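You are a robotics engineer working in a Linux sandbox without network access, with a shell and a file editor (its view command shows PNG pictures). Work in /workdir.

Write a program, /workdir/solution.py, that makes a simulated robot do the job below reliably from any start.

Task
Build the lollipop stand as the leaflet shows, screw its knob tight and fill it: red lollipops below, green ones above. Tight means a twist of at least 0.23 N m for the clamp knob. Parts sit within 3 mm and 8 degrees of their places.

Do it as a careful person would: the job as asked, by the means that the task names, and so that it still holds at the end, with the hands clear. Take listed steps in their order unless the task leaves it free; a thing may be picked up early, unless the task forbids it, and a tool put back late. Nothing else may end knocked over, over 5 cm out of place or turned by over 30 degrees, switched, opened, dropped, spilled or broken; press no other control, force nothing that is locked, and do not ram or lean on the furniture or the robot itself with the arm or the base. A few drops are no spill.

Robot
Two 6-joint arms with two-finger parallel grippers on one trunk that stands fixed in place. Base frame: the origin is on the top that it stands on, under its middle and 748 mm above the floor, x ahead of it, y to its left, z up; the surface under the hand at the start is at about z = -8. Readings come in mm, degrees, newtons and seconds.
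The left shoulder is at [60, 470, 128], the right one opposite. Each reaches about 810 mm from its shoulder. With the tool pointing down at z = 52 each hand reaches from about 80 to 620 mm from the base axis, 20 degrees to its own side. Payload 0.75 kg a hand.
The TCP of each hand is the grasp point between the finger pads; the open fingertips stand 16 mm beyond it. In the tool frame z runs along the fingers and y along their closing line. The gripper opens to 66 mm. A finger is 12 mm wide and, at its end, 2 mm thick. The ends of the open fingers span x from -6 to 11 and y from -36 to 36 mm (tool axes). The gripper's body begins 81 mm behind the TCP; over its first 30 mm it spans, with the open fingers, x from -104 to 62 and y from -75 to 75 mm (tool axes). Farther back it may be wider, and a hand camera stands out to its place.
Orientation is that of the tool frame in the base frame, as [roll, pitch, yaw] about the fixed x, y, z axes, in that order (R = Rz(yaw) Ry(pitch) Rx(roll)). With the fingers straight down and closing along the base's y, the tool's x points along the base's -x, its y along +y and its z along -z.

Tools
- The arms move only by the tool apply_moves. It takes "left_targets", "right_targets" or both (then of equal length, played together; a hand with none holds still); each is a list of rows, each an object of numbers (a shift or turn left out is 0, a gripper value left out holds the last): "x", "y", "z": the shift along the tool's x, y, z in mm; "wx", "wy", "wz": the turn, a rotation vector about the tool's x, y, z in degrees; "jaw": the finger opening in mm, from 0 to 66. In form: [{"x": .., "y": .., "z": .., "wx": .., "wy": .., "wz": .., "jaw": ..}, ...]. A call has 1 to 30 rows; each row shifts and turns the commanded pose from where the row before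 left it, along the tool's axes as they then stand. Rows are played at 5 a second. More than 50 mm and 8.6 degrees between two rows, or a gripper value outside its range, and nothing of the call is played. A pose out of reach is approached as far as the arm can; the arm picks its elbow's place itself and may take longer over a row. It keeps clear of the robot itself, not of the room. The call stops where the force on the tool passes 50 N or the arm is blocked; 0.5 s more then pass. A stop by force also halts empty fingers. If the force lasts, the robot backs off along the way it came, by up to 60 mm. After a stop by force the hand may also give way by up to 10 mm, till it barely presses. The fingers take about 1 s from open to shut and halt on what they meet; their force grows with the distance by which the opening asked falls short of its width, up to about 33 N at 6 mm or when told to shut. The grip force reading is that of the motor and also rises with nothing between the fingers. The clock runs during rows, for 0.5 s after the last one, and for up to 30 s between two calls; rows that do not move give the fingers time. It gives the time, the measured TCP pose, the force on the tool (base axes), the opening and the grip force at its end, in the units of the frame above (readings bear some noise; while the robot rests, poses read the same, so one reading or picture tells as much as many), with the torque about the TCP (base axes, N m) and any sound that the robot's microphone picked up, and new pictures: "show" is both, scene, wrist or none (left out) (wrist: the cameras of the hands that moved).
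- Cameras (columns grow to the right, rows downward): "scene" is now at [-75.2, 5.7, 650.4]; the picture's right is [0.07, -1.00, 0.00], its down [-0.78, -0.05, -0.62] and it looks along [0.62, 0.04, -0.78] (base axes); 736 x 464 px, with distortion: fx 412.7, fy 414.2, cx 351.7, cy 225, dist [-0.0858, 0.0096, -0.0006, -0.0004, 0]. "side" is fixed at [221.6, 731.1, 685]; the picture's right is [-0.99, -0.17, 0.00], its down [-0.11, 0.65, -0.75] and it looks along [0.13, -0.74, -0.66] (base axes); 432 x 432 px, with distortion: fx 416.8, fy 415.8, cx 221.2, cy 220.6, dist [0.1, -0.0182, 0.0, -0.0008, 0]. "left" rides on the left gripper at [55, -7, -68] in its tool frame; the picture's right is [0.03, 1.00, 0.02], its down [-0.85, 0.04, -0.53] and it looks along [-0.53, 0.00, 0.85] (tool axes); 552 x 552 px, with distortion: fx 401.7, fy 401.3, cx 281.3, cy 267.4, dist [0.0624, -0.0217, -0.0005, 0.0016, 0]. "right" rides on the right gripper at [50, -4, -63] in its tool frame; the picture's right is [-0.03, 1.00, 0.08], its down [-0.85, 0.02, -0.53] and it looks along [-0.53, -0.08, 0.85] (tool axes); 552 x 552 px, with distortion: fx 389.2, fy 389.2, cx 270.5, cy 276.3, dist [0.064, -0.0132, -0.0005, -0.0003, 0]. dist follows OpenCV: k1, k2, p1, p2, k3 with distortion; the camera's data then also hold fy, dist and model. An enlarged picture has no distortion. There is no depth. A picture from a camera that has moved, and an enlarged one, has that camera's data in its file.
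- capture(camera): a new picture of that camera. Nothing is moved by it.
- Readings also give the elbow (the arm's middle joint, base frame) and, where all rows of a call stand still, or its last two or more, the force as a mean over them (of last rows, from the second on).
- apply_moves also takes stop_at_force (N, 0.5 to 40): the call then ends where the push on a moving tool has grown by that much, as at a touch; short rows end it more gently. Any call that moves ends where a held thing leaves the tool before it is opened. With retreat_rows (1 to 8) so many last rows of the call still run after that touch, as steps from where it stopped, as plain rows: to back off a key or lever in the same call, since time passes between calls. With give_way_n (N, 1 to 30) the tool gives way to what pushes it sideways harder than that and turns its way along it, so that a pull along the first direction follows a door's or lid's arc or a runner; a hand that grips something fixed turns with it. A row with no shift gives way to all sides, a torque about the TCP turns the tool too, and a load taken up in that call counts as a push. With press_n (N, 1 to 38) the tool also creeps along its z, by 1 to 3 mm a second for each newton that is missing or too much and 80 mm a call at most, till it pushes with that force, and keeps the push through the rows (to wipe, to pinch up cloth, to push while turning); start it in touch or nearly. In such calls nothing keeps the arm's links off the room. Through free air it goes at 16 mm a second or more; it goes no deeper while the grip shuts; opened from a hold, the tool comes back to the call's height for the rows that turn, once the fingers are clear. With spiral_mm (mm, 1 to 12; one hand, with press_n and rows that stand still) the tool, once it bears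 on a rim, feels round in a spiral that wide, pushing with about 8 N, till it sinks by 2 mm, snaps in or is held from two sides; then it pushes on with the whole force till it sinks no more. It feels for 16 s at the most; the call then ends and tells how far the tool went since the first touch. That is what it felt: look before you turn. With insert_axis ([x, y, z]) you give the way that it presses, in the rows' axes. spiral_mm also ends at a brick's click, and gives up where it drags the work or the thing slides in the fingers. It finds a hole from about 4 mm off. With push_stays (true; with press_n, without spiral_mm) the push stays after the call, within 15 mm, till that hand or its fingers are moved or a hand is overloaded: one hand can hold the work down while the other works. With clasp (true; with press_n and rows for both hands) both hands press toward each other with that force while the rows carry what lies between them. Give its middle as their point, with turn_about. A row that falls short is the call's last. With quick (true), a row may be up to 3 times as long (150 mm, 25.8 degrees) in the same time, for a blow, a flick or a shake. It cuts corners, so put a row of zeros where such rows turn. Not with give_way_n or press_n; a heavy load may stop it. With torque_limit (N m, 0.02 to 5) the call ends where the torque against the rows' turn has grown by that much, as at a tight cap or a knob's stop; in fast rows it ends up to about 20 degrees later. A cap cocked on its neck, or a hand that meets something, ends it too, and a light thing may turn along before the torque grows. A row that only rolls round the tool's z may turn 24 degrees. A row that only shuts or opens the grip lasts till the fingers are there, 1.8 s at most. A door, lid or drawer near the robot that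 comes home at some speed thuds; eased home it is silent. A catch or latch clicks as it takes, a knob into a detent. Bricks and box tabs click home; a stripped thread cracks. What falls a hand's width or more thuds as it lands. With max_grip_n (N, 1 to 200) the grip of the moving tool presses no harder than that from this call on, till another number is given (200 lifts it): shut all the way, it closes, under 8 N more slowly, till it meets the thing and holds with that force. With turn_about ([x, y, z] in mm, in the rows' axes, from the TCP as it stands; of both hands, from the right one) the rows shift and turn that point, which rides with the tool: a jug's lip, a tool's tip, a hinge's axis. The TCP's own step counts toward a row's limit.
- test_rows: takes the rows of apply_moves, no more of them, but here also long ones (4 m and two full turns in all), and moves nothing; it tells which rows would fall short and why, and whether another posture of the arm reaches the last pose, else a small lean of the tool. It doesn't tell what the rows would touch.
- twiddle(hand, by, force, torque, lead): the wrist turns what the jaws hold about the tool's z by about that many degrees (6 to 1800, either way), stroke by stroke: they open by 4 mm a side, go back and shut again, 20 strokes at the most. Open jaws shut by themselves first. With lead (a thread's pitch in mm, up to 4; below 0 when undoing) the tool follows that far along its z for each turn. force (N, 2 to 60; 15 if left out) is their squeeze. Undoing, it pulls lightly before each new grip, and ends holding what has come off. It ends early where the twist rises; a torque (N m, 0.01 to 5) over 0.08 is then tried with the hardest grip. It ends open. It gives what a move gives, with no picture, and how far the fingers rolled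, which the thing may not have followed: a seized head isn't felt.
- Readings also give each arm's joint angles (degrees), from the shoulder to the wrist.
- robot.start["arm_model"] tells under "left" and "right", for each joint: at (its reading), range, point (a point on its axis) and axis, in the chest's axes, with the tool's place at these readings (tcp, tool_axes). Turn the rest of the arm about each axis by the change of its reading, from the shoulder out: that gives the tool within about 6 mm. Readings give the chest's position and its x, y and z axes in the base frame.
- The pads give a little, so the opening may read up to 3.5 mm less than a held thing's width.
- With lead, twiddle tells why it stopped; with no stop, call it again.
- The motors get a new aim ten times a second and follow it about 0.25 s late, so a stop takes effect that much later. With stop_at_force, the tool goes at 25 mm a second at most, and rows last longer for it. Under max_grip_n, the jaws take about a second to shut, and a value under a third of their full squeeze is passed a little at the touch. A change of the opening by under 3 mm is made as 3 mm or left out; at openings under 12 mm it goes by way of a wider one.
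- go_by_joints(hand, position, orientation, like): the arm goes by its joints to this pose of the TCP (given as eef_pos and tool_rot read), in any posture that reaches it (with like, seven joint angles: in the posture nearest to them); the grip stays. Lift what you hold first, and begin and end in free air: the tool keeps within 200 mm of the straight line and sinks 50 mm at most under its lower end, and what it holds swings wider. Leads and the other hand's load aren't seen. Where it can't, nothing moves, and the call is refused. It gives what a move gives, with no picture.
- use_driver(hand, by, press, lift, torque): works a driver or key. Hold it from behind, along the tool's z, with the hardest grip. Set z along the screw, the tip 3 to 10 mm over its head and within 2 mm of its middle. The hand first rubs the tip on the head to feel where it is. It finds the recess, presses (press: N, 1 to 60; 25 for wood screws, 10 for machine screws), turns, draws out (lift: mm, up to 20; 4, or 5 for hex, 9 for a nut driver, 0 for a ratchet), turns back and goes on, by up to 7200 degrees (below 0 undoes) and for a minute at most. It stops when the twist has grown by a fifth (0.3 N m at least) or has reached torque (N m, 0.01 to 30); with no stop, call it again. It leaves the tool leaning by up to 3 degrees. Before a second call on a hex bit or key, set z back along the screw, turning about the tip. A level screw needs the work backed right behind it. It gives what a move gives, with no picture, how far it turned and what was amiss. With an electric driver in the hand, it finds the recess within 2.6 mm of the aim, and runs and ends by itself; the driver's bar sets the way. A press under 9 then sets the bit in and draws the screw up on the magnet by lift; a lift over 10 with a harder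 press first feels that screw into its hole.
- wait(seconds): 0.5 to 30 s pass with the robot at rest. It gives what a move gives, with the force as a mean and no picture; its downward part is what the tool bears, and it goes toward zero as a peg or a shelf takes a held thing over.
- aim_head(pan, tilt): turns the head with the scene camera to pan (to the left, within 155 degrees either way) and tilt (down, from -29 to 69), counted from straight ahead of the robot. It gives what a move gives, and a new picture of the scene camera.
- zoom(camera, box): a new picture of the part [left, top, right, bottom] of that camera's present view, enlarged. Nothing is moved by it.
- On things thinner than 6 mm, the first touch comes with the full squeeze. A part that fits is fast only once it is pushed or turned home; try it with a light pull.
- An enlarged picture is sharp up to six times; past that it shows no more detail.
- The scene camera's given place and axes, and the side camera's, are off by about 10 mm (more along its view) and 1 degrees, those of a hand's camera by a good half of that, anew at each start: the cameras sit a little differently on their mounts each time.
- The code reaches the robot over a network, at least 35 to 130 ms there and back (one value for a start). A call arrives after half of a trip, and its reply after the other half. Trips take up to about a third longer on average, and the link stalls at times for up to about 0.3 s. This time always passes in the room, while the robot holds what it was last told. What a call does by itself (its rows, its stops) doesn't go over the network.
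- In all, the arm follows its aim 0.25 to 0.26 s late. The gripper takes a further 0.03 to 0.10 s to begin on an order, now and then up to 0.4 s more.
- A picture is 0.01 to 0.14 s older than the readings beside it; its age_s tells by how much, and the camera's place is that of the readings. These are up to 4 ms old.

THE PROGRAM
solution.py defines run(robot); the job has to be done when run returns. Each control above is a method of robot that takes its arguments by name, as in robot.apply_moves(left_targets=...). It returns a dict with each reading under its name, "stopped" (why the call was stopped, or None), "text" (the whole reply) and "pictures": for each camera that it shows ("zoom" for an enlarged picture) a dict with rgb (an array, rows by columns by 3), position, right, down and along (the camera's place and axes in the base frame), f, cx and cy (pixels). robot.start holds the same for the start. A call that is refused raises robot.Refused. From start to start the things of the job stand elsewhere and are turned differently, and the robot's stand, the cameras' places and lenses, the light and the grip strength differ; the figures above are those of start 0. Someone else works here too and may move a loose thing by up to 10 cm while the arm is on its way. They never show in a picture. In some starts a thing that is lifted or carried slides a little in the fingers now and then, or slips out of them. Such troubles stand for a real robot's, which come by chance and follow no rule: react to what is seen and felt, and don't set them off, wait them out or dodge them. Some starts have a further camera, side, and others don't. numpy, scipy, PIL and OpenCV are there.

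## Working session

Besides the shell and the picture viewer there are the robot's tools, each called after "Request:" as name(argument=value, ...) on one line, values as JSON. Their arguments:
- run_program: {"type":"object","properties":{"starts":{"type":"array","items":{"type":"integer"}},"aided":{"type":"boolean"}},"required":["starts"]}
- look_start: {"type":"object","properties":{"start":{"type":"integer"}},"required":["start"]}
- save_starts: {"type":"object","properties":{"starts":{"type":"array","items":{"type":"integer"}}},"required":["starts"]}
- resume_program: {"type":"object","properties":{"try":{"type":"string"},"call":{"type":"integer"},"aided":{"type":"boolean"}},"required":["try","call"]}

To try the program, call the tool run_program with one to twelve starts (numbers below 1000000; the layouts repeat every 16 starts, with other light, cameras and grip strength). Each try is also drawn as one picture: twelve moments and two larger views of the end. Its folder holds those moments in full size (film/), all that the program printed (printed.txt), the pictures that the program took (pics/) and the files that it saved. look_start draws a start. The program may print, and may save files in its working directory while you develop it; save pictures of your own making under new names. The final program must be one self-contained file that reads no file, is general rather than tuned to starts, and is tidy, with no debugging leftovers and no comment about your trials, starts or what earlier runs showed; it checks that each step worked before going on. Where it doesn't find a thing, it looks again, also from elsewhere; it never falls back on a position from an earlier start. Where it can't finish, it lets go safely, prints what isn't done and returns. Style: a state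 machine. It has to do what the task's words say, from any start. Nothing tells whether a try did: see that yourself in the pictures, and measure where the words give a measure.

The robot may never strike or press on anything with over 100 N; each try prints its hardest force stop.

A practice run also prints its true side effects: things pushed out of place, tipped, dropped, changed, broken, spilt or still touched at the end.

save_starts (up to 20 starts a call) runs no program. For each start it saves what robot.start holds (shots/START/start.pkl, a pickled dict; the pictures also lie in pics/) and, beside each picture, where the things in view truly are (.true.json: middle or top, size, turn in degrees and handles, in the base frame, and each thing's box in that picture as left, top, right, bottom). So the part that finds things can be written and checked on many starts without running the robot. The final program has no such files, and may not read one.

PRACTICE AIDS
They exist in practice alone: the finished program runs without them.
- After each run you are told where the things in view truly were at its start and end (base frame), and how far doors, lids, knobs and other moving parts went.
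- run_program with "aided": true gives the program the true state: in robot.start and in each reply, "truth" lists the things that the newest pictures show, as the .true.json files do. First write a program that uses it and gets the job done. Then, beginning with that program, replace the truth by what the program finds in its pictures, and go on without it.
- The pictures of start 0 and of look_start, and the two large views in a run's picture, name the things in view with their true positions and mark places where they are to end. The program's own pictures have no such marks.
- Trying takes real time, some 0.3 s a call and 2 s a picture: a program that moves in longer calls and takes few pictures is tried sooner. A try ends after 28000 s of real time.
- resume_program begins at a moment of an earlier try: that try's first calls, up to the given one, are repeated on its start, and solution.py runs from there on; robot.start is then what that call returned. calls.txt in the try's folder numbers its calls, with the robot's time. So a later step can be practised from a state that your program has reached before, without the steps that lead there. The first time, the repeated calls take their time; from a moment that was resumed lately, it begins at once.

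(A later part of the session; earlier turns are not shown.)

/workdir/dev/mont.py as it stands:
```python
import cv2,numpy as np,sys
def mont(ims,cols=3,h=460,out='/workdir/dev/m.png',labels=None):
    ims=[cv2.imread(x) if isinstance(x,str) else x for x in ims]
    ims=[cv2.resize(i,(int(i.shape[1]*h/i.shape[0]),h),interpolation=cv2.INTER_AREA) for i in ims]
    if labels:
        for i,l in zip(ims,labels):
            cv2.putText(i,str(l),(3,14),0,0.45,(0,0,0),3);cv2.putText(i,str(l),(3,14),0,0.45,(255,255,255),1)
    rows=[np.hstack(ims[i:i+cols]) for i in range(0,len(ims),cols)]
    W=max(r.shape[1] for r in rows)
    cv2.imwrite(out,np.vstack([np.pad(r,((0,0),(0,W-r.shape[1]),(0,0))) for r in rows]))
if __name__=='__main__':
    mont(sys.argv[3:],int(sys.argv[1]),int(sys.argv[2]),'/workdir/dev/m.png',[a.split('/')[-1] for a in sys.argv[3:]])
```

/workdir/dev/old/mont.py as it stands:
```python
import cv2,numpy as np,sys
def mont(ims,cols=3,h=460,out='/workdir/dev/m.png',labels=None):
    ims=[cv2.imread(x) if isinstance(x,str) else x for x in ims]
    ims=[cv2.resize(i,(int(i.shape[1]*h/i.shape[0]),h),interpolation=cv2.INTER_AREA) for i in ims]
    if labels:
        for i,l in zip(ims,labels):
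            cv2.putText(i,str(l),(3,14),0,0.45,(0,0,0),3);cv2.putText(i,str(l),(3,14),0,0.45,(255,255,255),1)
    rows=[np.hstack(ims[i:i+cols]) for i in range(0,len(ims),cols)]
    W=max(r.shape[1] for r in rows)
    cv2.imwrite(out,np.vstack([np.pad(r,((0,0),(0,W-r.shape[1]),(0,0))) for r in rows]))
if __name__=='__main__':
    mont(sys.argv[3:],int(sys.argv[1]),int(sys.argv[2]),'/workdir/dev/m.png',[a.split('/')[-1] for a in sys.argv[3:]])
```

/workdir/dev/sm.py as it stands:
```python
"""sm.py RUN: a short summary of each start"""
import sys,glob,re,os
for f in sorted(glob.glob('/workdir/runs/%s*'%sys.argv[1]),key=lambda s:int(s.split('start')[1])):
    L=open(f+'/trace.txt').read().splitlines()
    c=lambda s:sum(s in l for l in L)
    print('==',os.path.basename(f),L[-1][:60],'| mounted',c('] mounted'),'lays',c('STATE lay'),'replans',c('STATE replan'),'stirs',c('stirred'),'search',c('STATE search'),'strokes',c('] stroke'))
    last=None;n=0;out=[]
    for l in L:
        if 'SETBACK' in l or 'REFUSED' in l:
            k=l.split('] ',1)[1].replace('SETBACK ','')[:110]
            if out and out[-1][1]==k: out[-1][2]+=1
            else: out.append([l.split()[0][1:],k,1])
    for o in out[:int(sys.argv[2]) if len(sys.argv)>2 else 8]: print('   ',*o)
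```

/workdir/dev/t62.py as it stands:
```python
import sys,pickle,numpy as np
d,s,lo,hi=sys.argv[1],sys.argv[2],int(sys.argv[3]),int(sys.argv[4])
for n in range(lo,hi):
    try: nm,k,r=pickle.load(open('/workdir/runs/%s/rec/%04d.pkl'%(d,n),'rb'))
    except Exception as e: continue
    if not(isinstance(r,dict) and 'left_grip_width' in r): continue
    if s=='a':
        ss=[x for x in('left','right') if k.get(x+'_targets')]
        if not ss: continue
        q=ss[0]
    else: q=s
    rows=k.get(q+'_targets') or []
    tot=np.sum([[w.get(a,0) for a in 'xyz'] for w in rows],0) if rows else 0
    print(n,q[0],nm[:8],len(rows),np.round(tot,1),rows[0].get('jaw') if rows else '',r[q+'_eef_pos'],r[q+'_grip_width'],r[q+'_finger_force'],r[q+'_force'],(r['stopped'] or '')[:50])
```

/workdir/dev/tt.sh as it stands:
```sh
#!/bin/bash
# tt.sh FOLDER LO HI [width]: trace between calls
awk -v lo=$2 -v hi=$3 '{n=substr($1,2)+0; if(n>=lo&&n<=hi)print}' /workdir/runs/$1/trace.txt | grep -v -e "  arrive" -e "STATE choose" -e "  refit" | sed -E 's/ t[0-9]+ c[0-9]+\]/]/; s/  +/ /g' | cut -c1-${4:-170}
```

Request:
run_program(starts=[149,150,151,152,153,155,156,157,158,161], aided=true)

```text
start 149: the program ran to its end; ended at 2024 s after 1303 calls; force stops 0; side effects: none; picture: runs/075_start149/film.png
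truly, at the start (base frame, mm): large tier middle [258.0, 462.0, 11.0], turned 24.0 degrees; small tier middle [463.0, 83.0, 11.0], turned -93.0 degrees; spacer sleeve middle [137.0, -129.0, 18.0], turned 40.0 degrees; red lollipop middle [409.0, 195.0, 5.0], turned -136.0 degrees; green lollipop middle [502.0, 327.0, 5.0], turned 25.0 degrees; green lollipop middle [410.0, 171.0, 5.0], turned -86.0 degrees; red lollipop middle [430.0, 472.0, 5.0], turned 163.0 degrees; green lollipop middle [136.0, 208.0, 5.0], turned -93.0 degrees; red lollipop middle [259.0, -111.0, 5.0], turned 65.0 degrees; green lollipop middle [377.0, -225.0, 5.0], turned 98.0 degrees; red lollipop middle [329.0, 99.0, 5.0], turned -87.0 degrees; clamp knob middle [166.0, 52.0, 11.0], turned 18.0 degrees; lollipop holder middle [384.0, 353.0, 19.0], turned -110.0 degrees; lollipop stand foot middle [278.0, 159.0, 72.0], turned -134.0 degrees
truly, at the end (base frame, mm): large tier middle [278.0, 158.0, 49.0], turned -47.0 degrees; small tier middle [278.0, 158.0, 117.0], turned 44.0 degrees; spacer sleeve middle [279.0, 158.0, 83.0], turned -167.0 degrees; red lollipop middle [343.0, 155.0, 82.0], turned 76.0 degrees; green lollipop middle [303.0, 134.0, 149.0], turned -124.0 degrees; green lollipop middle [304.0, 183.0, 149.0], turned -141.0 degrees; red lollipop middle [276.0, 96.0, 82.0], turned 19.0 degrees; green lollipop middle [253.0, 184.0, 149.0], turned -47.0 degrees; red lollipop middle [215.0, 159.0, 82.0], turned -179.0 degrees; green lollipop middle [253.0, 132.0, 149.0], turned 18.0 degrees; red lollipop middle [280.0, 222.0, 82.0], turned 94.0 degrees; clamp knob middle [278.0, 159.0, 144.0], turned 103.0 degrees; lollipop holder middle [384.0, 353.0, 19.0], turned -111.0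 degrees
Setback in pick: the sleeve is no longer where it was
The knob is tight with a twist of 0.42 N m.
Setback in pick: no free way for the left arm
The stand is built, tight and filled.

start 150: the program ran to its end; ended at 1862 s after 1262 calls; force stops 0; side effects: none; picture: runs/075_start150/film.png
truly, at the start (base frame, mm): large tier middle [233.0, 160.0, 8.0], turned 170.0 degrees; small tier middle [204.0, -205.0, 8.0], turned 130.0 degrees; spacer sleeve middle [359.0, -303.0, 14.0], turned 18.0 degrees; red lollipop middle [497.0, 248.0, 2.0], turned -83.0 degrees; green lollipop middle [408.0, 185.0, 6.0], turned 12.0 degrees; green lollipop middle [189.0, -38.0, 2.0], turned -80.0 degrees; red lollipop middle [431.0, 61.0, 2.0], turned -34.0 degrees; green lollipop middle [557.0, -258.0, 2.0], turned 88.0 degrees; red lollipop middle [143.0, -9.0, 2.0], turned 20.0 degrees; green lollipop middle [445.0, -81.0, 2.0], turned 20.0 degrees; red lollipop middle [272.0, -299.0, 2.0], turned -171.0 degrees; clamp knob middle [371.0, -438.0, 8.0], turned -94.0 degrees; lollipop stand foot middle [329.0, -78.0, 66.0], turned -128.0 degrees; lollipop holder middle [400.0, 97.0, 15.0], turned -156.0 degrees; lollipop holder middle [432.0, -268.0, 12.0], turned -83.0 degrees; leaflet middle [689.0, -52.0, 136.0], turned -87.0 degrees
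truly, at the end (base frame, mm): large tier middle [329.0, -78.0, 45.0], turned -129.0 degrees; small tier middle [329.0, -77.0, 109.0], turned 140.0 degrees; spacer sleeve middle [329.0, -77.0, 77.0], turned 69.0 degrees; red lollipop middle [337.0, -139.0, 76.0], turned -56.0 degrees; green lollipop middle [303.0, -56.0, 140.0], turned 19.0 degrees; green lollipop middle [351.0, -50.0, 140.0], turned 113.0 degrees; red lollipop middle [389.0, -70.0, 76.0], turned 118.0 degrees; green lollipop middle [354.0, -98.0, 140.0], turned -74.0 degrees; red lollipop middle [322.0, -16.0, 76.0], turned 131.0 degrees; green lollipop middle [308.0, -104.0, 140.0], turned -138.0 degrees; red lollipop middle [269.0, -83.0, 76.0], turned -134.0 degrees; clamp knob middle [329.0, -77.0, 135.0], turned 37.0 degrees; lollipop holder middle [432.0, -268.0, 12.0], turned -83.0 degrees
The knob is tight with a twist of 0.40 N m.
The stand is built, tight and filled.

start 151: the program ran to its end; ended at 2122 s after 1414 calls; force stops 0; side effects: none; picture: runs/075_start151/film.png
truly, at the start (base frame, mm): large tier middle [157.0, 258.0, 9.0], turned 68.0 degrees; small tier middle [284.0, -103.0, 9.0], turned -99.0 degrees; spacer sleeve middle [307.0, -244.0, 16.0], turned 158.0 degrees; red lollipop middle [411.0, 211.0, 3.0], turned 0.0 degrees; green lollipop middle [353.0, 93.0, 3.0], turned 39.0 degrees; green lollipop middle [397.0, 441.0, 3.0], turned 6.0 degrees; red lollipop middle [464.0, 311.0, 3.0], turned -102.0 degrees; green lollipop middle [122.0, -18.0, 3.0], turned 99.0 degrees; red lollipop middle [384.0, 34.0, 3.0], turned -38.0 degrees; green lollipop middle [386.0, -245.0, 8.0], turned 167.0 degrees; red lollipop middle [266.0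, -357.0, 3.0], turned -106.0 degrees; clamp knob middle [193.0, -109.0, 9.0], turned 174.0 degrees; lollipop stand foot middle [277.0, 44.0, 74.0], turned -124.0 degrees; lollipop holder middle [415.0, -163.0, 18.0], turned -70.0 degrees; lollipop holder middle [374.0, 254.0, 14.0], turned -85.0 degrees; leaflet middle [634.0, 155.0, 133.0], turned -81.0 degrees
truly, at the end (base frame, mm): large tier middle [277.0, 46.0, 50.0], turned 58.0 degrees; small tier middle [277.0, 46.0, 123.0], turned -33.0 degrees; spacer sleeve middle [278.0, 46.0, 87.0], turned 21.0 degrees; red lollipop middle [260.0, 112.0, 85.0], turned -157.0 degrees; green lollipop middle [311.0, 24.0, 157.0], turned -156.0 degrees; green lollipop middle [245.0, 67.0, 157.0], turned 162.0 degrees; red lollipop middle [210.0, 33.0, 85.0], turned -77.0 degrees; green lollipop middle [296.0, 77.0, 157.0], turned 87.0 degrees; red lollipop middle [343.0, 61.0, 85.0], turned 154.0 degrees; green lollipop middle [257.0, 15.0, 157.0], turned 93.0 degrees; red lollipop middle [292.0, -20.0, 85.0], turned 70.0 degrees; clamp knob middle [277.0, 45.0, 151.0], turned -153.0 degrees; lollipop holder middle [374.0, 254.0, 14.0], turned -85.0 degrees
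The knob is tight with a twist of 0.38 N m.
Setback in insert: the left fingers no longer feel the green
The green has slipped out of the fingers.
The stand is built, tight and filled.

start 152: the program ran to its end; ended at 2147 s after 1412 calls; force stops 0; side effects: none; picture: runs/075_start152/film.png
truly, at the start (base frame, mm): large tier middle [230.0, 195.0, 8.0], turned 75.0 degrees; small tier middle [276.0, 57.0, 8.0], turned -2.0 degrees; spacer sleeve middle [148.0, -304.0, 15.0], turned 170.0 degrees; red lollipop middle [374.0, 85.0, 2.0], turned -73.0 degrees; green lollipop middle [534.0, 1.0, 2.0], turned 111.0 degrees; green lollipop middle [509.0, 51.0, 2.0], turned 41.0 degrees; red lollipop middle [511.0, -115.0, 2.0], turned 82.0 degrees; green lollipop middle [515.0, 6.0, 3.0], turned -142.0 degrees; red lollipop middle [362.0, -477.0, 2.0], turned 129.0 degrees; green lollipop middle [199.0, -336.0, 2.0], turned 36.0 degrees; red lollipop middle [260.0, -440.0, 2.0], turned -131.0 degrees; clamp knob middle [208.0, -170.0, 8.0], turned 62.0 degrees; lollipop stand foot middle [342.0, -99.0, 69.0], turned -81.0 degrees; lollipop holder middle [447.0, 106.0, 12.0], turned -88.0 degrees; lollipop holder middle [428.0, -298.0, 12.0], turned -89.0 degrees; leaflet middle [678.0, -46.0, 137.0], turned -90.0 degrees
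truly, at the end (base frame, mm): large tier middle [343.0, -99.0, 46.0], turned 99.0 degrees; small tier middle [342.0, -98.0, 114.0], turned 8.0 degrees; spacer sleeve middle [343.0, -98.0, 80.0], turned 180.0 degrees; red lollipop middle [379.0, -46.0, 79.0], turned 94.0 degrees; green lollipop middle [347.0, -135.0, 147.0], turned 124.0 degrees; green lollipop middle [335.0, -64.0, 147.0], turned -94.0 degrees; red lollipop middle [303.0, -151.0, 79.0], turned -32.0 degrees; green lollipop middle [305.0, -104.0, 147.0], turned -173.0 degrees; red lollipop middle [292.0, -60.0, 79.0], turned -89.0 degrees; green lollipop middle [376.0, -93.0, 147.0], turned -117.0 degrees; red lollipop middle [392.0, -136.0, 79.0], turned 76.0 degrees; clamp knob middle [342.0, -98.0, 141.0], turned -106.0 degrees; lollipop holder middle [428.0, -298.0, 12.0], turned -89.0 degrees
Setback in pick: the sleeve is no longer where it was
The knob is tight with a twist of 0.39 N m.
The green did not go home.
Setback in insert: the right fingers no longer feel the green
Setback in insert: the right fingers no longer feel the green
Setback in aim: the green is not to be seen at its seat
The green has slipped out of the fingers.
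Setback in verify: the green is not to be seen at its seat
Setback in aim: the left fingers no longer feel the green
Setback in aim: the green is not to be seen at its seat
The green has slipped out of the fingers.
The stand is built, tight and filled.

start 153: the program ran to its end; ended at 1899 s after 1284 calls; force stops 0; side effects: none; picture: runs/075_start153/film.png
truly, at the start (base frame, mm): large tier middle [193.0, 282.0, 12.0], turned 145.0 degrees; small tier middle [471.0, 49.0, 12.0], turned -97.0 degrees; spacer sleeve middle [502.0, -81.0, 18.0], turned -151.0 degrees; red lollipop middle [268.0, 373.0, 6.0], turned -120.0 degrees; green lollipop middle [620.0, 229.0, 6.0], turned 112.0 degrees; green lollipop middle [69.0, 211.0, 6.0], turned 86.0 degrees; red lollipop middle [455.0, -50.0, 6.0], turned -180.0 degrees; green lollipop middle [363.0, -39.0, 6.0], turned -133.0 degrees; red lollipop middle [275.0, -82.0, 6.0], turned -104.0 degrees; green lollipop middle [323.0, -193.0, 6.0], turned 43.0 degrees; red lollipop middle [186.0, -393.0, 6.0], turned -161.0 degrees; clamp knob middle [226.0, -139.0, 12.0], turned -81.0 degrees; lollipop stand foot middle [313.0, 33.0, 71.0], turned -91.0 degrees; lollipop holder middle [396.0, -223.0, 19.0], turned -80.0 degrees; lollipop holder middle [450.0, 209.0, 16.0], turned -115.0 degrees; leaflet middle [667.0, -77.0, 133.0], turned -90.0 degrees
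truly, at the end (base frame, mm): large tier middle [314.0, 33.0, 50.0], turned 177.0 degrees; small tier middle [314.0, 32.0, 116.0], turned -93.0 degrees; spacer sleeve middle [314.0, 33.0, 83.0], turned -108.0 degrees; red lollipop middle [360.0, 77.0, 82.0], turned 45.0 degrees; green lollipop middle [281.0, 35.0, 148.0], turned -165.0 degrees; green lollipop middle [349.0, 30.0, 148.0], turned 123.0 degrees; red lollipop middle [273.0, 78.0, 82.0], turned 166.0 degrees; green lollipop middle [312.0, -2.0, 148.0], turned -120.0 degrees; red lollipop middle [267.0, -9.0, 82.0], turned -104.0 degrees; green lollipop middle [316.0, 67.0, 148.0], turned 45.0 degrees; red lollipop middle [355.0, -13.0, 82.0], turned -80.0 degrees; clamp knob middle [314.0, 32.0, 143.0], turned 136.0 degrees; lollipop holder middle [396.0, -223.0, 19.0], turned -80.0 degrees
Setback in pick: the small tier is no longer where it was
The knob is tight with a twist of 0.38 N m.
The stand is built, tight and filled.

start 155: the program ran to its end; ended at 1873 s after 1237 calls; force stops 0; side effects: none; picture: runs/075_start155/film.png
truly, at the start (base frame, mm): large tier middle [225.0, 312.0, 6.0], turned 157.0 degrees; small tier middle [287.0, -226.0, 6.0], turned 81.0 degrees; spacer sleeve middle [110.0, -146.0, 13.0], turned -164.0 degrees; red lollipop middle [226.0, 86.0, 1.0], turned 161.0 degrees; green lollipop middle [388.0, 135.0, 1.0], turned -120.0 degrees; green lollipop middle [405.0, 59.0, 1.0], turned -146.0 degrees; red lollipop middle [484.0, 65.0, 1.0], turned -162.0 degrees; green lollipop middle [534.0, -60.0, 1.0], turned 133.0 degrees; red lollipop middle [538.0, -279.0, 1.0], turned 170.0 degrees; green lollipop middle [451.0, -288.0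, 5.0], turned 146.0 degrees; red lollipop middle [235.0, -346.0, 1.0], turned -155.0 degrees; clamp knob middle [330.0, -305.0, 6.0], turned -108.0 degrees; lollipop holder middle [432.0, 191.0, 10.0], turned -75.0 degrees; lollipop stand foot middle [314.0, -18.0, 65.0], turned -55.0 degrees; lollipop holder middle [427.0, -184.0, 10.0], turned -92.0 degrees; leaflet middle [677.0, 51.0, 119.0], turned -81.0 degrees
truly, at the end (base frame, mm): large tier middle [315.0, -20.0, 43.0], turned 125.0 degrees; small tier middle [315.0, -19.0, 108.0], turned 33.0 degrees; spacer sleeve middle [316.0, -20.0, 76.0], turned -131.0 degrees; red lollipop middle [375.0, -29.0, 75.0], turned 151.0 degrees; green lollipop middle [298.0, 9.0, 140.0], turned -158.0 degrees; green lollipop middle [334.0, -50.0, 140.0], turned 116.0 degrees; red lollipop middle [324.0, 41.0, 75.0], turned -95.0 degrees; green lollipop middle [343.0, 1.0, 140.0], turned -22.0 degrees; red lollipop middle [256.0, -8.0, 75.0], turned -79.0 degrees; green lollipop middle [288.0, -37.0, 140.0], turned 172.0 degrees; red lollipop middle [306.0, -81.0, 75.0], turned 26.0 degrees; clamp knob middle [315.0, -19.0, 134.0], turned -150.0 degrees
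The knob is tight with a twist of 0.39 N m.
The stand is built, tight and filled.

start 156: the program ran to its end; ended at 1863 s after 1317 calls; force stops 0; side effects: none; picture: runs/075_start156/film.png
truly, at the start (base frame, mm): large tier middle [288.0, 303.0, 7.0], turned 86.0 degrees; small tier middle [185.0, -165.0, 7.0], turned -40.0 degrees; spacer sleeve middle [151.0, 84.0, 14.0], turned -88.0 degrees; red lollipop middle [566.0, 9.0, 21.0], turned 158.0 degrees; green lollipop middle [465.0, 319.0, 1.0], turned -38.0 degrees; green lollipop middle [410.0, 3.0, 5.0], turned -44.0 degrees; red lollipop middle [456.0, 197.0, 1.0], turned -54.0 degrees; green lollipop middle [259.0, -233.0, 1.0], turned -149.0 degrees; red lollipop middle [366.0, -325.0, 1.0], turned 40.0 degrees; green lollipop middle [370.0, -323.0, 5.0], turned 121.0 degrees; red lollipop middle [423.0, -170.0, 9.0], turned 148.0 degrees; clamp knob middle [223.0, -382.0, 7.0], turned 8.0 degrees; lollipop holder middle [386.0, -166.0, 11.0], turned -91.0 degrees; lollipop stand foot middle [298.0, 31.0, 70.0], turned -57.0 degrees; lollipop holder middle [438.0, 234.0, 15.0], turned -89.0 degrees; leaflet middle [671.0, 97.0, 132.0], turned -93.0 degrees
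truly, at the end (base frame, mm): large tier middle [298.0, 33.0, 47.0], turned 34.0 degrees; small tier middle [298.0, 33.0, 117.0], turned 33.0 degrees; spacer sleeve middle [298.0, 33.0, 82.0], turned -53.0 degrees; red lollipop middle [364.0, 20.0, 81.0], turned -14.0 degrees; green lollipop middle [330.0, 52.0, 151.0], turned 123.0 degrees; green lollipop middle [276.0, 63.0, 151.0], turned -26.0 degrees; red lollipop middle [309.0, 99.0, 81.0], turned 56.0 degrees; green lollipop middle [267.0, 12.0, 151.0], turned -101.0 degrees; red lollipop middle [233.0, 47.0, 81.0], turned -137.0 degrees; green lollipop middle [317.0, 1.0, 151.0], turned 132.0 degrees; red lollipop middle [284.0, -32.0, 81.0], turned 17.0 degrees; clamp knob middle [298.0, 32.0, 145.0], turned 83.0 degrees; lollipop holder middle [437.0, 234.0, 15.0], turned -90.0 degrees
The knob did not go home.
The knob is tight with a twist of 0.38 N m.
The stand is built, tight and filled.

start 157: the program ran to its end; ended at 1755 s after 1231 calls; force stops 0; side effects: none; picture: runs/075_start157/film.png
truly, at the start (base frame, mm): large tier middle [174.0, 199.0, 7.0], turned 28.0 degrees; small tier middle [107.0, -181.0, 7.0], turned 22.0 degrees; spacer sleeve middle [469.0, -391.0, 14.0], turned -138.0 degrees; red lollipop middle [372.0, 344.0, 2.0], turned -125.0 degrees; green lollipop middle [276.0, 319.0, 2.0], turned 154.0 degrees; green lollipop middle [532.0, 302.0, 2.0], turned 154.0 degrees; red lollipop middle [315.0, 93.0, 2.0], turned -16.0 degrees; green lollipop middle [529.0, -335.0, 2.0], turned 86.0 degrees; red lollipop middle [428.0, -12.0, 2.0], turned 37.0 degrees; green lollipop middle [397.0, -211.0, 12.0], turned 71.0 degrees; red lollipop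 middle [438.0, -429.0, 2.0], turned 116.0 degrees; clamp knob middle [331.0, -303.0, 7.0], turned 126.0 degrees; lollipop stand foot middle [318.0, -24.0, 66.0], turned -138.0 degrees; lollipop holder middle [409.0, -214.0, 11.0], turned -87.0 degrees; lollipop holder middle [426.0, 187.0, 11.0], turned -87.0 degrees; leaflet middle [676.0, -73.0, 137.0], turned -92.0 degrees
truly, at the end (base frame, mm): large tier middle [317.0, -25.0, 45.0], turned 43.0 degrees; small tier middle [318.0, -25.0, 110.0], turned 42.0 degrees; spacer sleeve middle [318.0, -24.0, 78.0], turned -98.0 degrees; red lollipop middle [321.0, 36.0, 76.0], turned -90.0 degrees; green lollipop middle [342.0, -2.0, 142.0], turned -120.0 degrees; green lollipop middle [295.0, 1.0, 142.0], turned 171.0 degrees; red lollipop middle [314.0, -86.0, 76.0], turned -23.0 degrees; green lollipop middle [342.0, -51.0, 142.0], turned -53.0 degrees; red lollipop middle [380.0, -27.0, 76.0], turned 117.0 degrees; green lollipop middle [292.0, -48.0, 142.0], turned -130.0 degrees; red lollipop middle [256.0, -22.0, 76.0], turned -142.0 degrees; clamp knob middle [317.0, -24.0, 137.0], turned 168.0 degrees; lollipop holder middle [409.0, -214.0, 11.0], turned -87.0 degrees
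Setback in pick: the knob is no longer where it was
The knob is tight with a twist of 0.38 N m.
The stand is built, tight and filled.

start 158: the program ran to its end; ended at 2036 s after 1384 calls; force stops 0; side effects: none; picture: runs/075_start158/film.png
truly, at the start (base frame, mm): large tier middle [152.0, 193.0, 5.0], turned 151.0 degrees; small tier middle [183.0, -217.0, 5.0], turned -100.0 degrees; spacer sleeve middle [452.0, -361.0, 12.0], turned 25.0 degrees; red lollipop middle [225.0, 147.0, 0.0], turned -75.0 degrees; green lollipop middle [458.0, 75.0, 0.0], turned 70.0 degrees; green lollipop middle [330.0, 162.0, 0.0], turned -34.0 degrees; red lollipop middle [347.0, -60.0, 6.0], turned -108.0 degrees; green lollipop middle [467.0, -13.0, 0.0], turned -10.0 degrees; red lollipop middle [443.0, -103.0, 0.0], turned 125.0 degrees; green lollipop middle [409.0, -30.0, 0.0], turned -115.0 degrees; red lollipop middle [386.0, -443.0, 0.0], turned 78.0 degrees; clamp knob middle [496.0, -70.0, 5.0], turned -64.0 degrees; lollipop stand foot middle [297.0, 4.0, 65.0], turned -131.0 degrees; lollipop holder middle [393.0, -211.0, 10.0], turned -84.0 degrees; lollipop holder middle [405.0, 218.0, 10.0], turned -94.0 degrees; leaflet middle [659.0, -42.0, 131.0], turned -79.0 degrees
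truly, at the end (base frame, mm): large tier middle [293.0, 3.0, 43.0], turned 138.0 degrees; small tier middle [293.0, 4.0, 110.0], turned -133.0 degrees; spacer sleeve middle [293.0, 4.0, 77.0], turned 75.0 degrees; red lollipop middle [290.0, 65.0, 76.0], turned 96.0 degrees; green lollipop middle [268.0, 27.0, 142.0], turned -166.0 degrees; green lollipop middle [270.0, -21.0, 142.0], turned 102.0 degrees; red lollipop middle [229.0, 0.0, 76.0], turned -128.0 degrees; green lollipop middle [317.0, 30.0, 142.0], turned 21.0 degrees; red lollipop middle [357.0, 8.0, 76.0], turned -60.0 degrees; green lollipop middle [319.0, -19.0, 142.0], turned 2.0 degrees; red lollipop middle [296.0, -60.0, 76.0], turned -55.0 degrees; clamp knob middle [293.0, 3.0, 137.0], turned 166.0 degrees; lollipop holder middle [393.0, -211.0, 10.0], turned -84.0 degrees
Setback in check_knob: no free way for the left arm
The knob is tight with a twist of 0.45 N m.
The stand is built, tight and filled.

start 161: the program ran to its end; ended at 2092 s after 1320 calls; force stops 0; side effects: none; picture: runs/075_start161/film.png
truly, at the start (base frame, mm): large tier middle [171.0, 301.0, 6.0], turned -102.0 degrees; small tier middle [156.0, -27.0, 6.0], turned 27.0 degrees; spacer sleeve middle [70.0, -274.0, 13.0], turned -40.0 degrees; red lollipop middle [191.0, 187.0, 1.0], turned 109.0 degrees; green lollipop middle [387.0, 251.0, 9.0], turned -97.0 degrees; green lollipop middle [554.0, 338.0, 1.0], turned 27.0 degrees; red lollipop middle [450.0, 19.0, 1.0], turned -98.0 degrees; green lollipop middle [473.0, 133.0, 5.0], turned -89.0 degrees; red lollipop middle [313.0, -49.0, 1.0], turned 69.0 degrees; green lollipop middle [198.0, 67.0, 1.0], turned -11.0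 degrees; red lollipop middle [453.0, 9.0, 2.0], turned -60.0 degrees; clamp knob middle [292.0, -224.0, 6.0], turned 35.0 degrees; lollipop stand foot middle [295.0, 107.0, 66.0], turned -89.0 degrees; lollipop holder middle [375.0, -108.0, 14.0], turned -92.0 degrees; lollipop holder middle [434.0, 288.0, 11.0], turned -96.0 degrees; leaflet middle [645.0, 11.0, 118.0], turned -108.0 degrees
truly, at the end (base frame, mm): large tier middle [295.0, 107.0, 44.0], turned 0.0 degrees; small tier middle [295.0, 107.0, 110.0], turned 0.0 degrees; spacer sleeve middle [295.0, 108.0, 77.0], turned -130.0 degrees; red lollipop middle [340.0, 150.0, 76.0], turned 109.0 degrees; green lollipop middle [296.0, 144.0, 142.0], turned -66.0 degrees; green lollipop middle [329.0, 106.0, 142.0], turned 12.0 degrees; red lollipop middle [251.0, 64.0, 76.0], turned 125.0 degrees; green lollipop middle [261.0, 106.0, 142.0], turned 90.0 degrees; red lollipop middle [338.0, 64.0, 76.0], turned -114.0 degrees; green lollipop middle [295.0, 71.0, 142.0], turned 27.0 degrees; red lollipop middle [252.0, 153.0, 76.0], turned 160.0 degrees; clamp knob middle [295.0, 107.0, 136.0], turned 149.0 degrees; lollipop holder middle [434.0, 288.0, 11.0], turned -96.0 degrees
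The knob is tight with a twist of 0.38 N m.
The stand is built, tight and filled.
```

```bash
cd /workdir/dev; python sm.py 075 | cut -c1-150; grep -h "lifted" ../runs/075*/trace.txt | awk '{print $NF, $(NF-1)}' | tr -d '[]' | awk '{print $1}' | sort -n | tr '\n' ' '; echo; grep -E "SETBACK|lifted|on table|down|glance|seated|stirred|plan green|measured" ../runs/075_start152/trace.txt | awk -F'[[ ]' '$2>1020' | sed 's/ t[0-9]* c[0-9]*//; s/  */ /g' | cut -c1-210
```

```text
== 075_start149 [1303 t2023 c166] STATE finish | mounted 12 lays 3 replans 0 stirs 0 search 1 strokes 6
    252 the sleeve is no longer where it was  1
    711 no free way for the left arm  1
== 075_start150 [1262 t1862 c144] STATE finish | mounted 12 lays 1 replans 0 stirs 0 search 1 strokes 8
== 075_start151 [1414 t2122 c164] STATE finish | mounted 12 lays 5 replans 0 stirs 0 search 0 strokes 7
    1273 the left fingers no longer feel the green  1
== 075_start152 [1412 t2147 c164] STATE finish | mounted 12 lays 3 replans 3 stirs 2 search 0 strokes 6
    213 the sleeve is no longer where it was  1
    1025 the right fingers no longer feel the green  2
    1066 the green is not to be seen at its seat  2
    1312 the left fingers no longer feel the green  1
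    1333 the green is not to be seen at its seat  1
== 075_start153 [1284 t1899 c146] STATE finish | mounted 12 lays 2 replans 0 stirs 0 search 0 strokes 6
    310 the small tier is no longer where it was  1
== 075_start155 [1237 t1873 c148] STATE finish | mounted 12 lays 0 replans 1 stirs 0 search 0 strokes 7
== 075_start156 [1317 t1862 c149] STATE finish | mounted 12 lays 3 replans 1 stirs 0 search 0 strokes 7
== 075_start157 [1231 t1755 c143] STATE finish | mounted 12 lays 1 replans 0 stirs 1 search 1 strokes 7
    371 the knob is no longer where it was  1
== 075_start158 [1384 t2036 c160] STATE finish | mounted 12 lays 3 replans 0 stirs 1 search 1 strokes 7
    806 no free way for the left arm  1
== 075_start161 [1320 t2092 c164] STATE finish | mounted 12 lays 3 replans 2 stirs 0 search 0 strokes 6
1.76 2.44 2.72 2.81 2.83 2.95 3.1 3.26 3.28 3.37 3.49 3.69 3.9 3.91 4.1 4.13 4.2 4.28 4.29 4.31 4.37 4.4 4.57 4.6 4.65 4.74 4.78 4.81 4.9 4.9 4.97 4.98 5.02 5.07 5.11 5.12 5.14 5.21 5.25 5.28 5.31 5.39 5.42 5.43 5.43 5.44 5.49 5.49 5.6 5.6 5.62 5.63 5.64 5.68 5.72 5.75 5.79 5.8 5.81 5.83 5.88 5.94 5.96 6. 6.05 6.07 6.08 6.11 6.14 6.17 6.18 6.22 6.22 6.23 6.27 6.28 6.31 6.32 6.4 6.42 6.51 6.55 6.6 6.63 6.77 6.77 6.87 6.89 6.98 7.2 7.22 7.29 7.29 7.31 7.86 8.69 8.93 9.6 9.96 10.28 10.73 10.86 
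[1024] measured [-2.01 -3.36 5.24] [-0.01 0. 1. ] 3 0.53
[1024] seated [-1.52 -1.45 6.81] [-0.01 0. 1. ]
[1025] SETBACK the right fingers no longer feel the green 
[1043] measured [-0.61 -1.79 -2.01] [-0.03 -0.04 1. ] 3 0.58
[1047] glance [-0.08 -0.09 0.03] [ 0.08 -0.07 0. ] 0.56 off [ 0.27 0.24 27.27]
[1048] SETBACK the right fingers no longer feel the green 
[1066] measured [-0.66 -1. -3.32] [0.01 0.02 1. ] 3 0.18
[1066] SETBACK the green is not to be seen at its seat 
[1074] measured [-1.75 1.76 3.36] [-0. -0.01 1. ] 3 0.29
[1074] SETBACK the green is not to be seen at its seat 
[1087] plan green takes 1 direct 0.00 tried 0 ('right', (0.0), array([ 180., -313., 6.]), array([ 0.43, -0.47, -0.77])) ('right', (0.0), array([376., -90., 173.]), array([ 0.67, 0.1 , -0.73])) axis [-0.68 0. -0
[1105] on table 24.10 1.80
[1106] lifted 24.10 1.85 [-0.25 -1.18 5.83]
[1115] measured [ 0.24 0.04 -1.36] [-0.02 -0. 1. ] 2 0.65
[1119] glance [-0.13 -0.03 0.02] [-0.01 -0.05 0. ] 0.72 off [ 0.34 -0.36 25.41]
[1120] down 13.51 [ 0.06 -0.16 0.35] [-0.08 -0.05 -0.03] [0.2, 1.9, 3.7] 24.10
[1121] down 5.75 [-0.38 -0.34 0.98] [-0.06 -0.13 -0.11] [0.3, 1.2, 3.4] 24.10
[1122] down -2.00 [ 0.08 -0.11 2. ] [ 0.03 -0.2 0.08] [-0.3, 0.9, 4.6] 24.10
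[1127] measured [-0.36 -0.45 0.89] [-0.01 -0.01 1. ] 3 0.76
[1127] seated [ 0.37 -0.07 0.91] [-0.01 -0.01 1. ]
[1135] measured [-1.98 -0.33 -0.09] [-0.03 -0.03 1. ] 3 0.61
[1149] plan green takes 10 direct inf tried 2.50 ('left', (0.0), array([533., 45., 5.]), array([ 0.45, -0.19, -0.87])) ('left', (0.0), array([216., 24., 7.]), array([ 0.34, 0.36, -0.87])) axis [0.93 0. 0.36] wi
[1167] on table 24.10 1.90
[1168] lifted 24.10 1.90 [-0.05 0.13 6.23]
[1189] plan green takes 4 direct inf tried 1.50 ('left', (1.02), array([559., 13., 5.]), array([ 0.6 , -0.12, -0.79])) ('left', (0.31), array([245., 179., 7.]), array([ 0.55, -0.33, -0.77])) axis [ 0.79 -0.4 0.
[1206] on table 25.00 1.60
[1207] lifted 25.00 1.50 [ 1.21 -2.2 10.28]
[1229] plan green takes 1 direct 0.00 tried 0 ('left', (0.0), array([216., 22., 7.]), array([-0.42, -0.44, -0.79])) ('left', (0.0), array([335., -60., 173.]), array([-0.25, -0.64, -0.73])) axis [-0.68 0. -0.73]
[1249] on table 24.10 1.90
[1250] lifted 24.10 2.10 [0.03 0.07 5.44]
[1259] measured [-0.65 -1.09 0.28] [-0. -0.02 1. ] 2 0.68
[1263] glance [ 0.03 0.01 -0.08] [ 0.07 -0.14 -0. ] 0.68 off [ 0.05 0.32 25.73]
[1264] down 13.51 [-0.02 0.28 -0.33] [ 0.07 0.16 -0.14] [6.3, -7.7, 3.7] 24.10
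[1265] down 5.75 [-0.63 -0.56 0.97] [-0.34 0.05 -0.31] [8.0, -8.3, 2.5] 24.10
[1266] down -2.00 [-0.1 -0.25 0.71] [-0.18 -0.01 -0.26] [1.3, -2.7, 4.7] 24.10
[1268] measured [-0.54 -0.19 2.59] [-0.01 -0.02 1. ] 2 0.63
[1268] seated [0.18 0.78 1.33] [-0.01 -0.02 1. ]
[1272] measured [-1.71 -0.45 -0.42] [-0.03 -0.02 1. ] 2 0.57
[1285] plan green takes 1 direct 0.02 tried 0 ('left', (0.0), array([245., 180., 6.]), array([-0.63, 0.04, -0.77])) ('left', (0.02), array([ 306., -100., 173.]), array([ 0.55, -0.4 , -0.73])) axis [-0.68 0. -0.
[1306] on table 23.90 2.40
[1307] lifted 23.90 2.45 [-0.26 0.3 3.69]
[1312] SETBACK the left fingers no longer feel the green 
[1333] measured [-0.15 0.03 -0.08] [-0.02 0.72 0.7 ] 3 0.23
[1333] SETBACK the green is not to be seen at its seat 
[1340] measured [-1.77 -0.93 1.06] [-0. -0. 1.] 3 0.58
[1353] plan green takes 1 direct 0.06 tried 0 ('left', (0.0), array([152., 280., 6.]), array([-0.21, 0.58, -0.79])) ('left', (0.06), array([ 346., -130., 173.]), array([ 0.55, -0.4 , -0.73])) axis [-0.68 -0. -0
[1371] on table 24.10 1.90
[1372] lifted 24.10 1.80 [-0.46 0.88 5.43]
[1381] measured [-0.62 0.19 0.49] [-0. 0.01 1. ] 2 0.76
[1387] glance [-0. -0.1 -0.29] [-0.05 0.02 0.01] 0.68 off [-0.6 -0.13 25.95]
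[1388] down 13.51 [0.51 0.97 3.56] [-0.19 -0.37 0.23] [4.2, -10.2, 1.4] 24.10
[1389] stirred 1.50 [-0.4 -1.23 2.16]
[1390] down 5.75 [-1.2 -0.48 0.19] [ 0.01 0.11 -0.35] [7.9, -21.3, 3.0] 24.10
[1391] down -2.00 [ 0.19 -0.32 2.3 ] [-0.17 -0.16 -0.19] [1.3, -4.3, -0.5] 24.10
[1396] measured [ 0.34 -0.08 0.49] [ 0. -0. 1.] 3 0.60
[1396] seated [ 0.27 -0.28 0.81] [ 0. -0. 1.]
[1405] measured [ 0.12 -2.23 0.07] [ 0.01 -0.03 1. ] 3 0.57
```

```bash
cd /workdir/dev; ./tt.sh 075_start152 985 1026 150 | grep -v stand; python t62.py 075_start152 r 1000 1050 | grep -v "apply_mo 0" | grep apply | cut -c1-140;  python t62.py 075_start152 a 1298 1316 | cut -c1-140; ls ../runs/075_start152/dbg | awk '$1>="0975" && $1<="1075" || $1>="1280" && $1<="1345"' | tr '\n' ' '; ./tt.sh 075_start152 1333 1353 150 | grep -v stand
```

```text
[989] spot [1.25 2.18 0. ] 0.48
[1001] on table 25.70 1.80
[1002] lifted 25.70 1.85 [0.12 0.43 6.89]
[1002] grip 25.70 24.45 1.90
[1003] STATE aim
[1008] view left 1 0.89
[1011] measured [-0.97 0.05 2.79] [ 0.06 -0.03 1. ] 2 0.65
[1011] STATE insert
[1015] glance [ 0.12 -0.15 0.21] [ 0.03 0.06 -0. ] 0.60 off [ 0.19 -0.05 26.77]
[1016] down 13.51 [0.12 0.76 1.88] [-0.04 -0.34 0.23] [-0.6, 1.5, 5.1] 25.40
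[1017] down 5.75 [ 2. -0.22 4.95] [-0.04 -0.8 0.16] [0.4, 0.5, 6.6] 25.60
[1018] stirred 1.50 [ 1.24 -0.84 1.75]
[1019] down -2.00 [-0.07 2.02 3.48] [ 0.21 -0.45 0.4 ] [1.3, 2.7, 6.2] 25.40
[1021] view left 1 0.88
[1024] measured [-2.01 -3.36 5.24] [-0.01 0. 1. ] 3 0.53
[1024] seated [-1.52 -1.45 6.81] [-0.01 0. 1. ]
[1025] SETBACK the right fingers no longer feel the green 
[1025] STATE recover
[1025] STATE check_load
[1026] spot [-1.51 -2.72 -0.59] 0.56
[1026] STATE look
1298 l apply_mo 1 [0 0 0] 27.1 [249.2, 171.2, 11.1] 27.2 0.0 [0.3, -1.4, 3.0] 
1299 l apply_mo 1 [0 0 0] 25.099999999999998 [249.2, 171.2, 11.1] 24.5 0.9 [0.9, -0.3, 1.7] 
1300 l apply_mo 1 [0 0 0] 29.5 [249.2, 171.2, 11.1] 29.5 0.1 [1.5, -0.1, 2.1] 
1301 l apply_mo 1 [0 0 0] 26.5 [249.2, 171.2, 11.1] 26.5 0.0 [0.7, -1.0, 1.9] 
1302 l apply_mo 1 [0 0 0] 24.4 [249.2, 171.2, 11.1] 24.1 1.5 [1.0, -1.1, 1.6] 
1303 l apply_mo 1 [0 0 0] 29.1 [249.2, 171.2, 11.1] 29.2 0.1 [0.6, -0.1, 3.7] 
1304 l apply_mo 1 [0 0 0] 26.2 [248.9, 171.5, 11.3] 26.1 0.0 [-2.5, 3.0, 2.3] 
1305 l apply_mo 1 [0 0 0] 24.0 [248.9, 171.5, 11.3] 23.9 3.4 [-4.8, 4.9, 1.7] stopped in row 1 (left hand): the held thing left 
1306 l apply_mo 1 [0 0 0] 24.9 [248.9, 171.5, 11.3] 23.9 2.4 [-3.8, 4.2, 1.5] 
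1307 l apply_mo 5 [  5.5  -2.3 -10.4] None [248.6, 171.8, 15.0] 23.9 2.5 [1.6, -0.8, -6.7] 
1308 l apply_mo 9 [ 30.9  -2.1 -36.7] None [247.5, 172.5, 62.5] 23.9 2.6 [-0.6, -1.0, -6.4] 
1311 l apply_mo 19 [-184.8 -237.5 -310.1] None [275.4, -26.3, 408.7] 23.9 2.5 [1.2, -0.6, -4.7] 
1312 l apply_mo 9 [118.5 -21.8 180. ] None [297.6, -101.1, 224.5] 23.2 0.0 [-3.6, 12.0, -2.8] 
1315 l apply_mo 11 [-102.8   61.4 -232.7] None [262.0, 30.2, 436.5] 23.0 0.0 [3.3, -8.8, 5.0] 
0984_inspect.jpg 0989_spot.jpg 1011_measured.jpg 1024_measured.jpg 1026_spot.jpg 1043_measured.jpg 1049_spot.jpg 1066_measured.jpg 1067_spot.jpg 1074_measured.jpg 1285_inspect.jpg 1289_spot.jpg 1313_spot.jpg 1333_measured.jpg 1334_spot.jpg 1340_measured.jpg [1333] measured [-0.15 0.03 -0.08] [-0.02 0.72 0.7 ] 3 0.23
[1333] SETBACK the green is not to be seen at its seat 
[1333] STATE recover
[1333] STATE check_load
[1334] spot [ 0.5 8.09 -3.83] 0.15
[1334] STATE release
[1335] STATE verify
[1337] view right 1 0.88
[1340] measured [-1.77 -0.93 1.06] [-0. -0. 1.] 3 0.58
[1340] mounted green [-1.61 -1.03 1.06] [-0. -0. 1.]
[1340] STATE look
[1346] STATE inspect
[1347] view left 1 0.93
[1350] view left 2 0.85
[1353] head green [152.03 279.09 4.98] [0.99 0.98 0.97]
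[1353] inspect green [152.02 279.83 6.41] [-0.51 0.24 1.42] [ 0.33 -0.93 0.15] 3.38 -57.55 3 0.60
[1353] STATE plan
[1353] plan green takes 1 direct 0.06 tried 0 ('left', (0.0), array([152., 280., 6.]), array([-0.21, 0.58, -0.79])) ('left', (0.06), array([ 346., -13
[1353] STATE pickTraceback (most recent call last):
  File "/workdir/dev/t62.py", line 14, in <module>
    print(n,q[0],nm[:8],len(rows),np.round(tot,1),rows[0].get('jaw') if rows else '',r[q+'_eef_pos'],r[q+'_grip_width'],r[q+'_finger_force'],r[q+'_force'],(r['stopped'] or '')[:50])
                                                                                     ~^^^^^^^^^^^^^^
KeyError: 'r_eef_pos'
```

```bash
cd /workdir/dev; D=../runs/075_start152/dbg; python mont.py 1 300 $D/1024_measured.jpg $D/1066_measured.jpg $D/1074_measured.jpg $D/1333_measured.jpg $D/1340_measured.jpg; cp m.png m2.png; python mont.py 4 300 $D/1026_spot.jpg $D/1049_spot.jpg $D/1313_spot.jpg $D/1334_spot.jpg; python t62.py 075_start152 a 1016 1070 | grep " r " | cut -c1-130; python t62.py 075_start152 a 1312 1336 | grep " l " | cut -c1-130
```

```text
1016 r apply_mo 9 [-8.   9.2  4.4] None [301.8, -112.3, 189.7] 25.4 0.8 [-0.6, 1.5, 5.1] 
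1017 r apply_mo 7 [-4.6  5.4  2.6] None [303.7, -113.3, 185.1] 25.6 2.1 [0.4, 0.5, 6.6] 
1018 r apply_mo 8 [ 4.6 -4.3 -3.8] None [302.9, -113.9, 181.9] 25.6 1.7 [4.3, 7.4, -2.3] 
1019 r apply_mo 7 [-10.3   9.3   5.8] None [301.7, -111.0, 176.0] 25.4 1.5 [1.3, 2.7, 6.2] 
1025 r apply_mo 8 [ 28.9 -37.2 -14.5] None [301.7, -111.8, 208.8] 25.4 0.1 [0.5, 0.7, -5.3] 
1030 r apply_mo 28 [405.6 -68.    5. ] None [308.1, -469.7, 359.0] 25.4 1.0 [0.8, 0.3, -5.2] 
1035 r apply_mo 28 [-398.8  100.    -8.6] None [302.8, -109.3, 210.2] 25.4 0.9 [-0.3, 2.0, 2.9] 
1044 r apply_mo 6 [ 0.6 -3.1  3. ] None [303.4, -108.7, 205.8] 25.4 0.7 [-2.5, -6.1, -1.4] 
1045 r apply_mo 7 [-7.6 10.5  3.8] None [304.2, -108.0, 198.0] 25.4 1.0 [-0.2, 1.6, 3.5] 
1048 r apply_mo 9 [-8.6  8.9  4.7] None [304.0, -107.8, 185.2] 25.4 0.2 [-1.1, 1.4, 3.2] 
1050 r apply_mo 6 [ 20.8 -23.1 -11.6] None [304.3, -108.1, 204.6] 25.0 0.0 [0.5, 1.0, -4.6] 
1054 r apply_mo 28 [408.1 -72.5  -8.7] None [308.5, -470.2, 358.5] 25.0 0.0 [-0.9, 1.2, -4.6] 
1058 r apply_mo 28 [-398.2   97.2    4.2] None [303.6, -107.4, 212.0] 25.0 0.0 [0.1, 0.0, 2.4] 
1068 r apply_mo 1 [0 0 0] 42.45062265570312 [303.7, -107.7, 211.1] 42.1 0.0 [-0.6, 2.4, 3.5] 
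1069 r apply_mo 6 [  5.4  -1.8 -23.5] None [286.7, -114.5, 218.2] 42.1 0.1 [2.8, 6.9, -0.6] 
1312 l apply_mo 9 [118.5 -21.8 180. ] None [297.6, -101.1, 224.5] 23.2 0.0 [-3.6, 12.0, -2.8] 
1315 l apply_mo 11 [-102.8   61.4 -232.7] None [262.0, 30.2, 436.5] 23.0 0.0 [3.3, -8.8, 5.0] 
1316 l apply_mo 17 [118. 453. -13.] None [314.7, 463.5, 361.0] 23.0 0.0 [6.4, -1.4, 6.0] 
1321 l apply_mo 20 [ -59.5 -530.8    1.4] None [282.7, -46.6, 382.3] 23.0 0.0 [-2.8, 13.1, -7.4] 
1322 l apply_mo 8 [101.8 -22.2 138.7] None [296.2, -104.6, 220.9] 23.0 0.1 [-2.8, 15.0, -3.7] 
1335 l apply_mo 1 [0 0 0] 42.0712921817622 [296.2, -105.2, 220.7] 42.1 0.0 [-0.3, 1.0, 0.3] 
```

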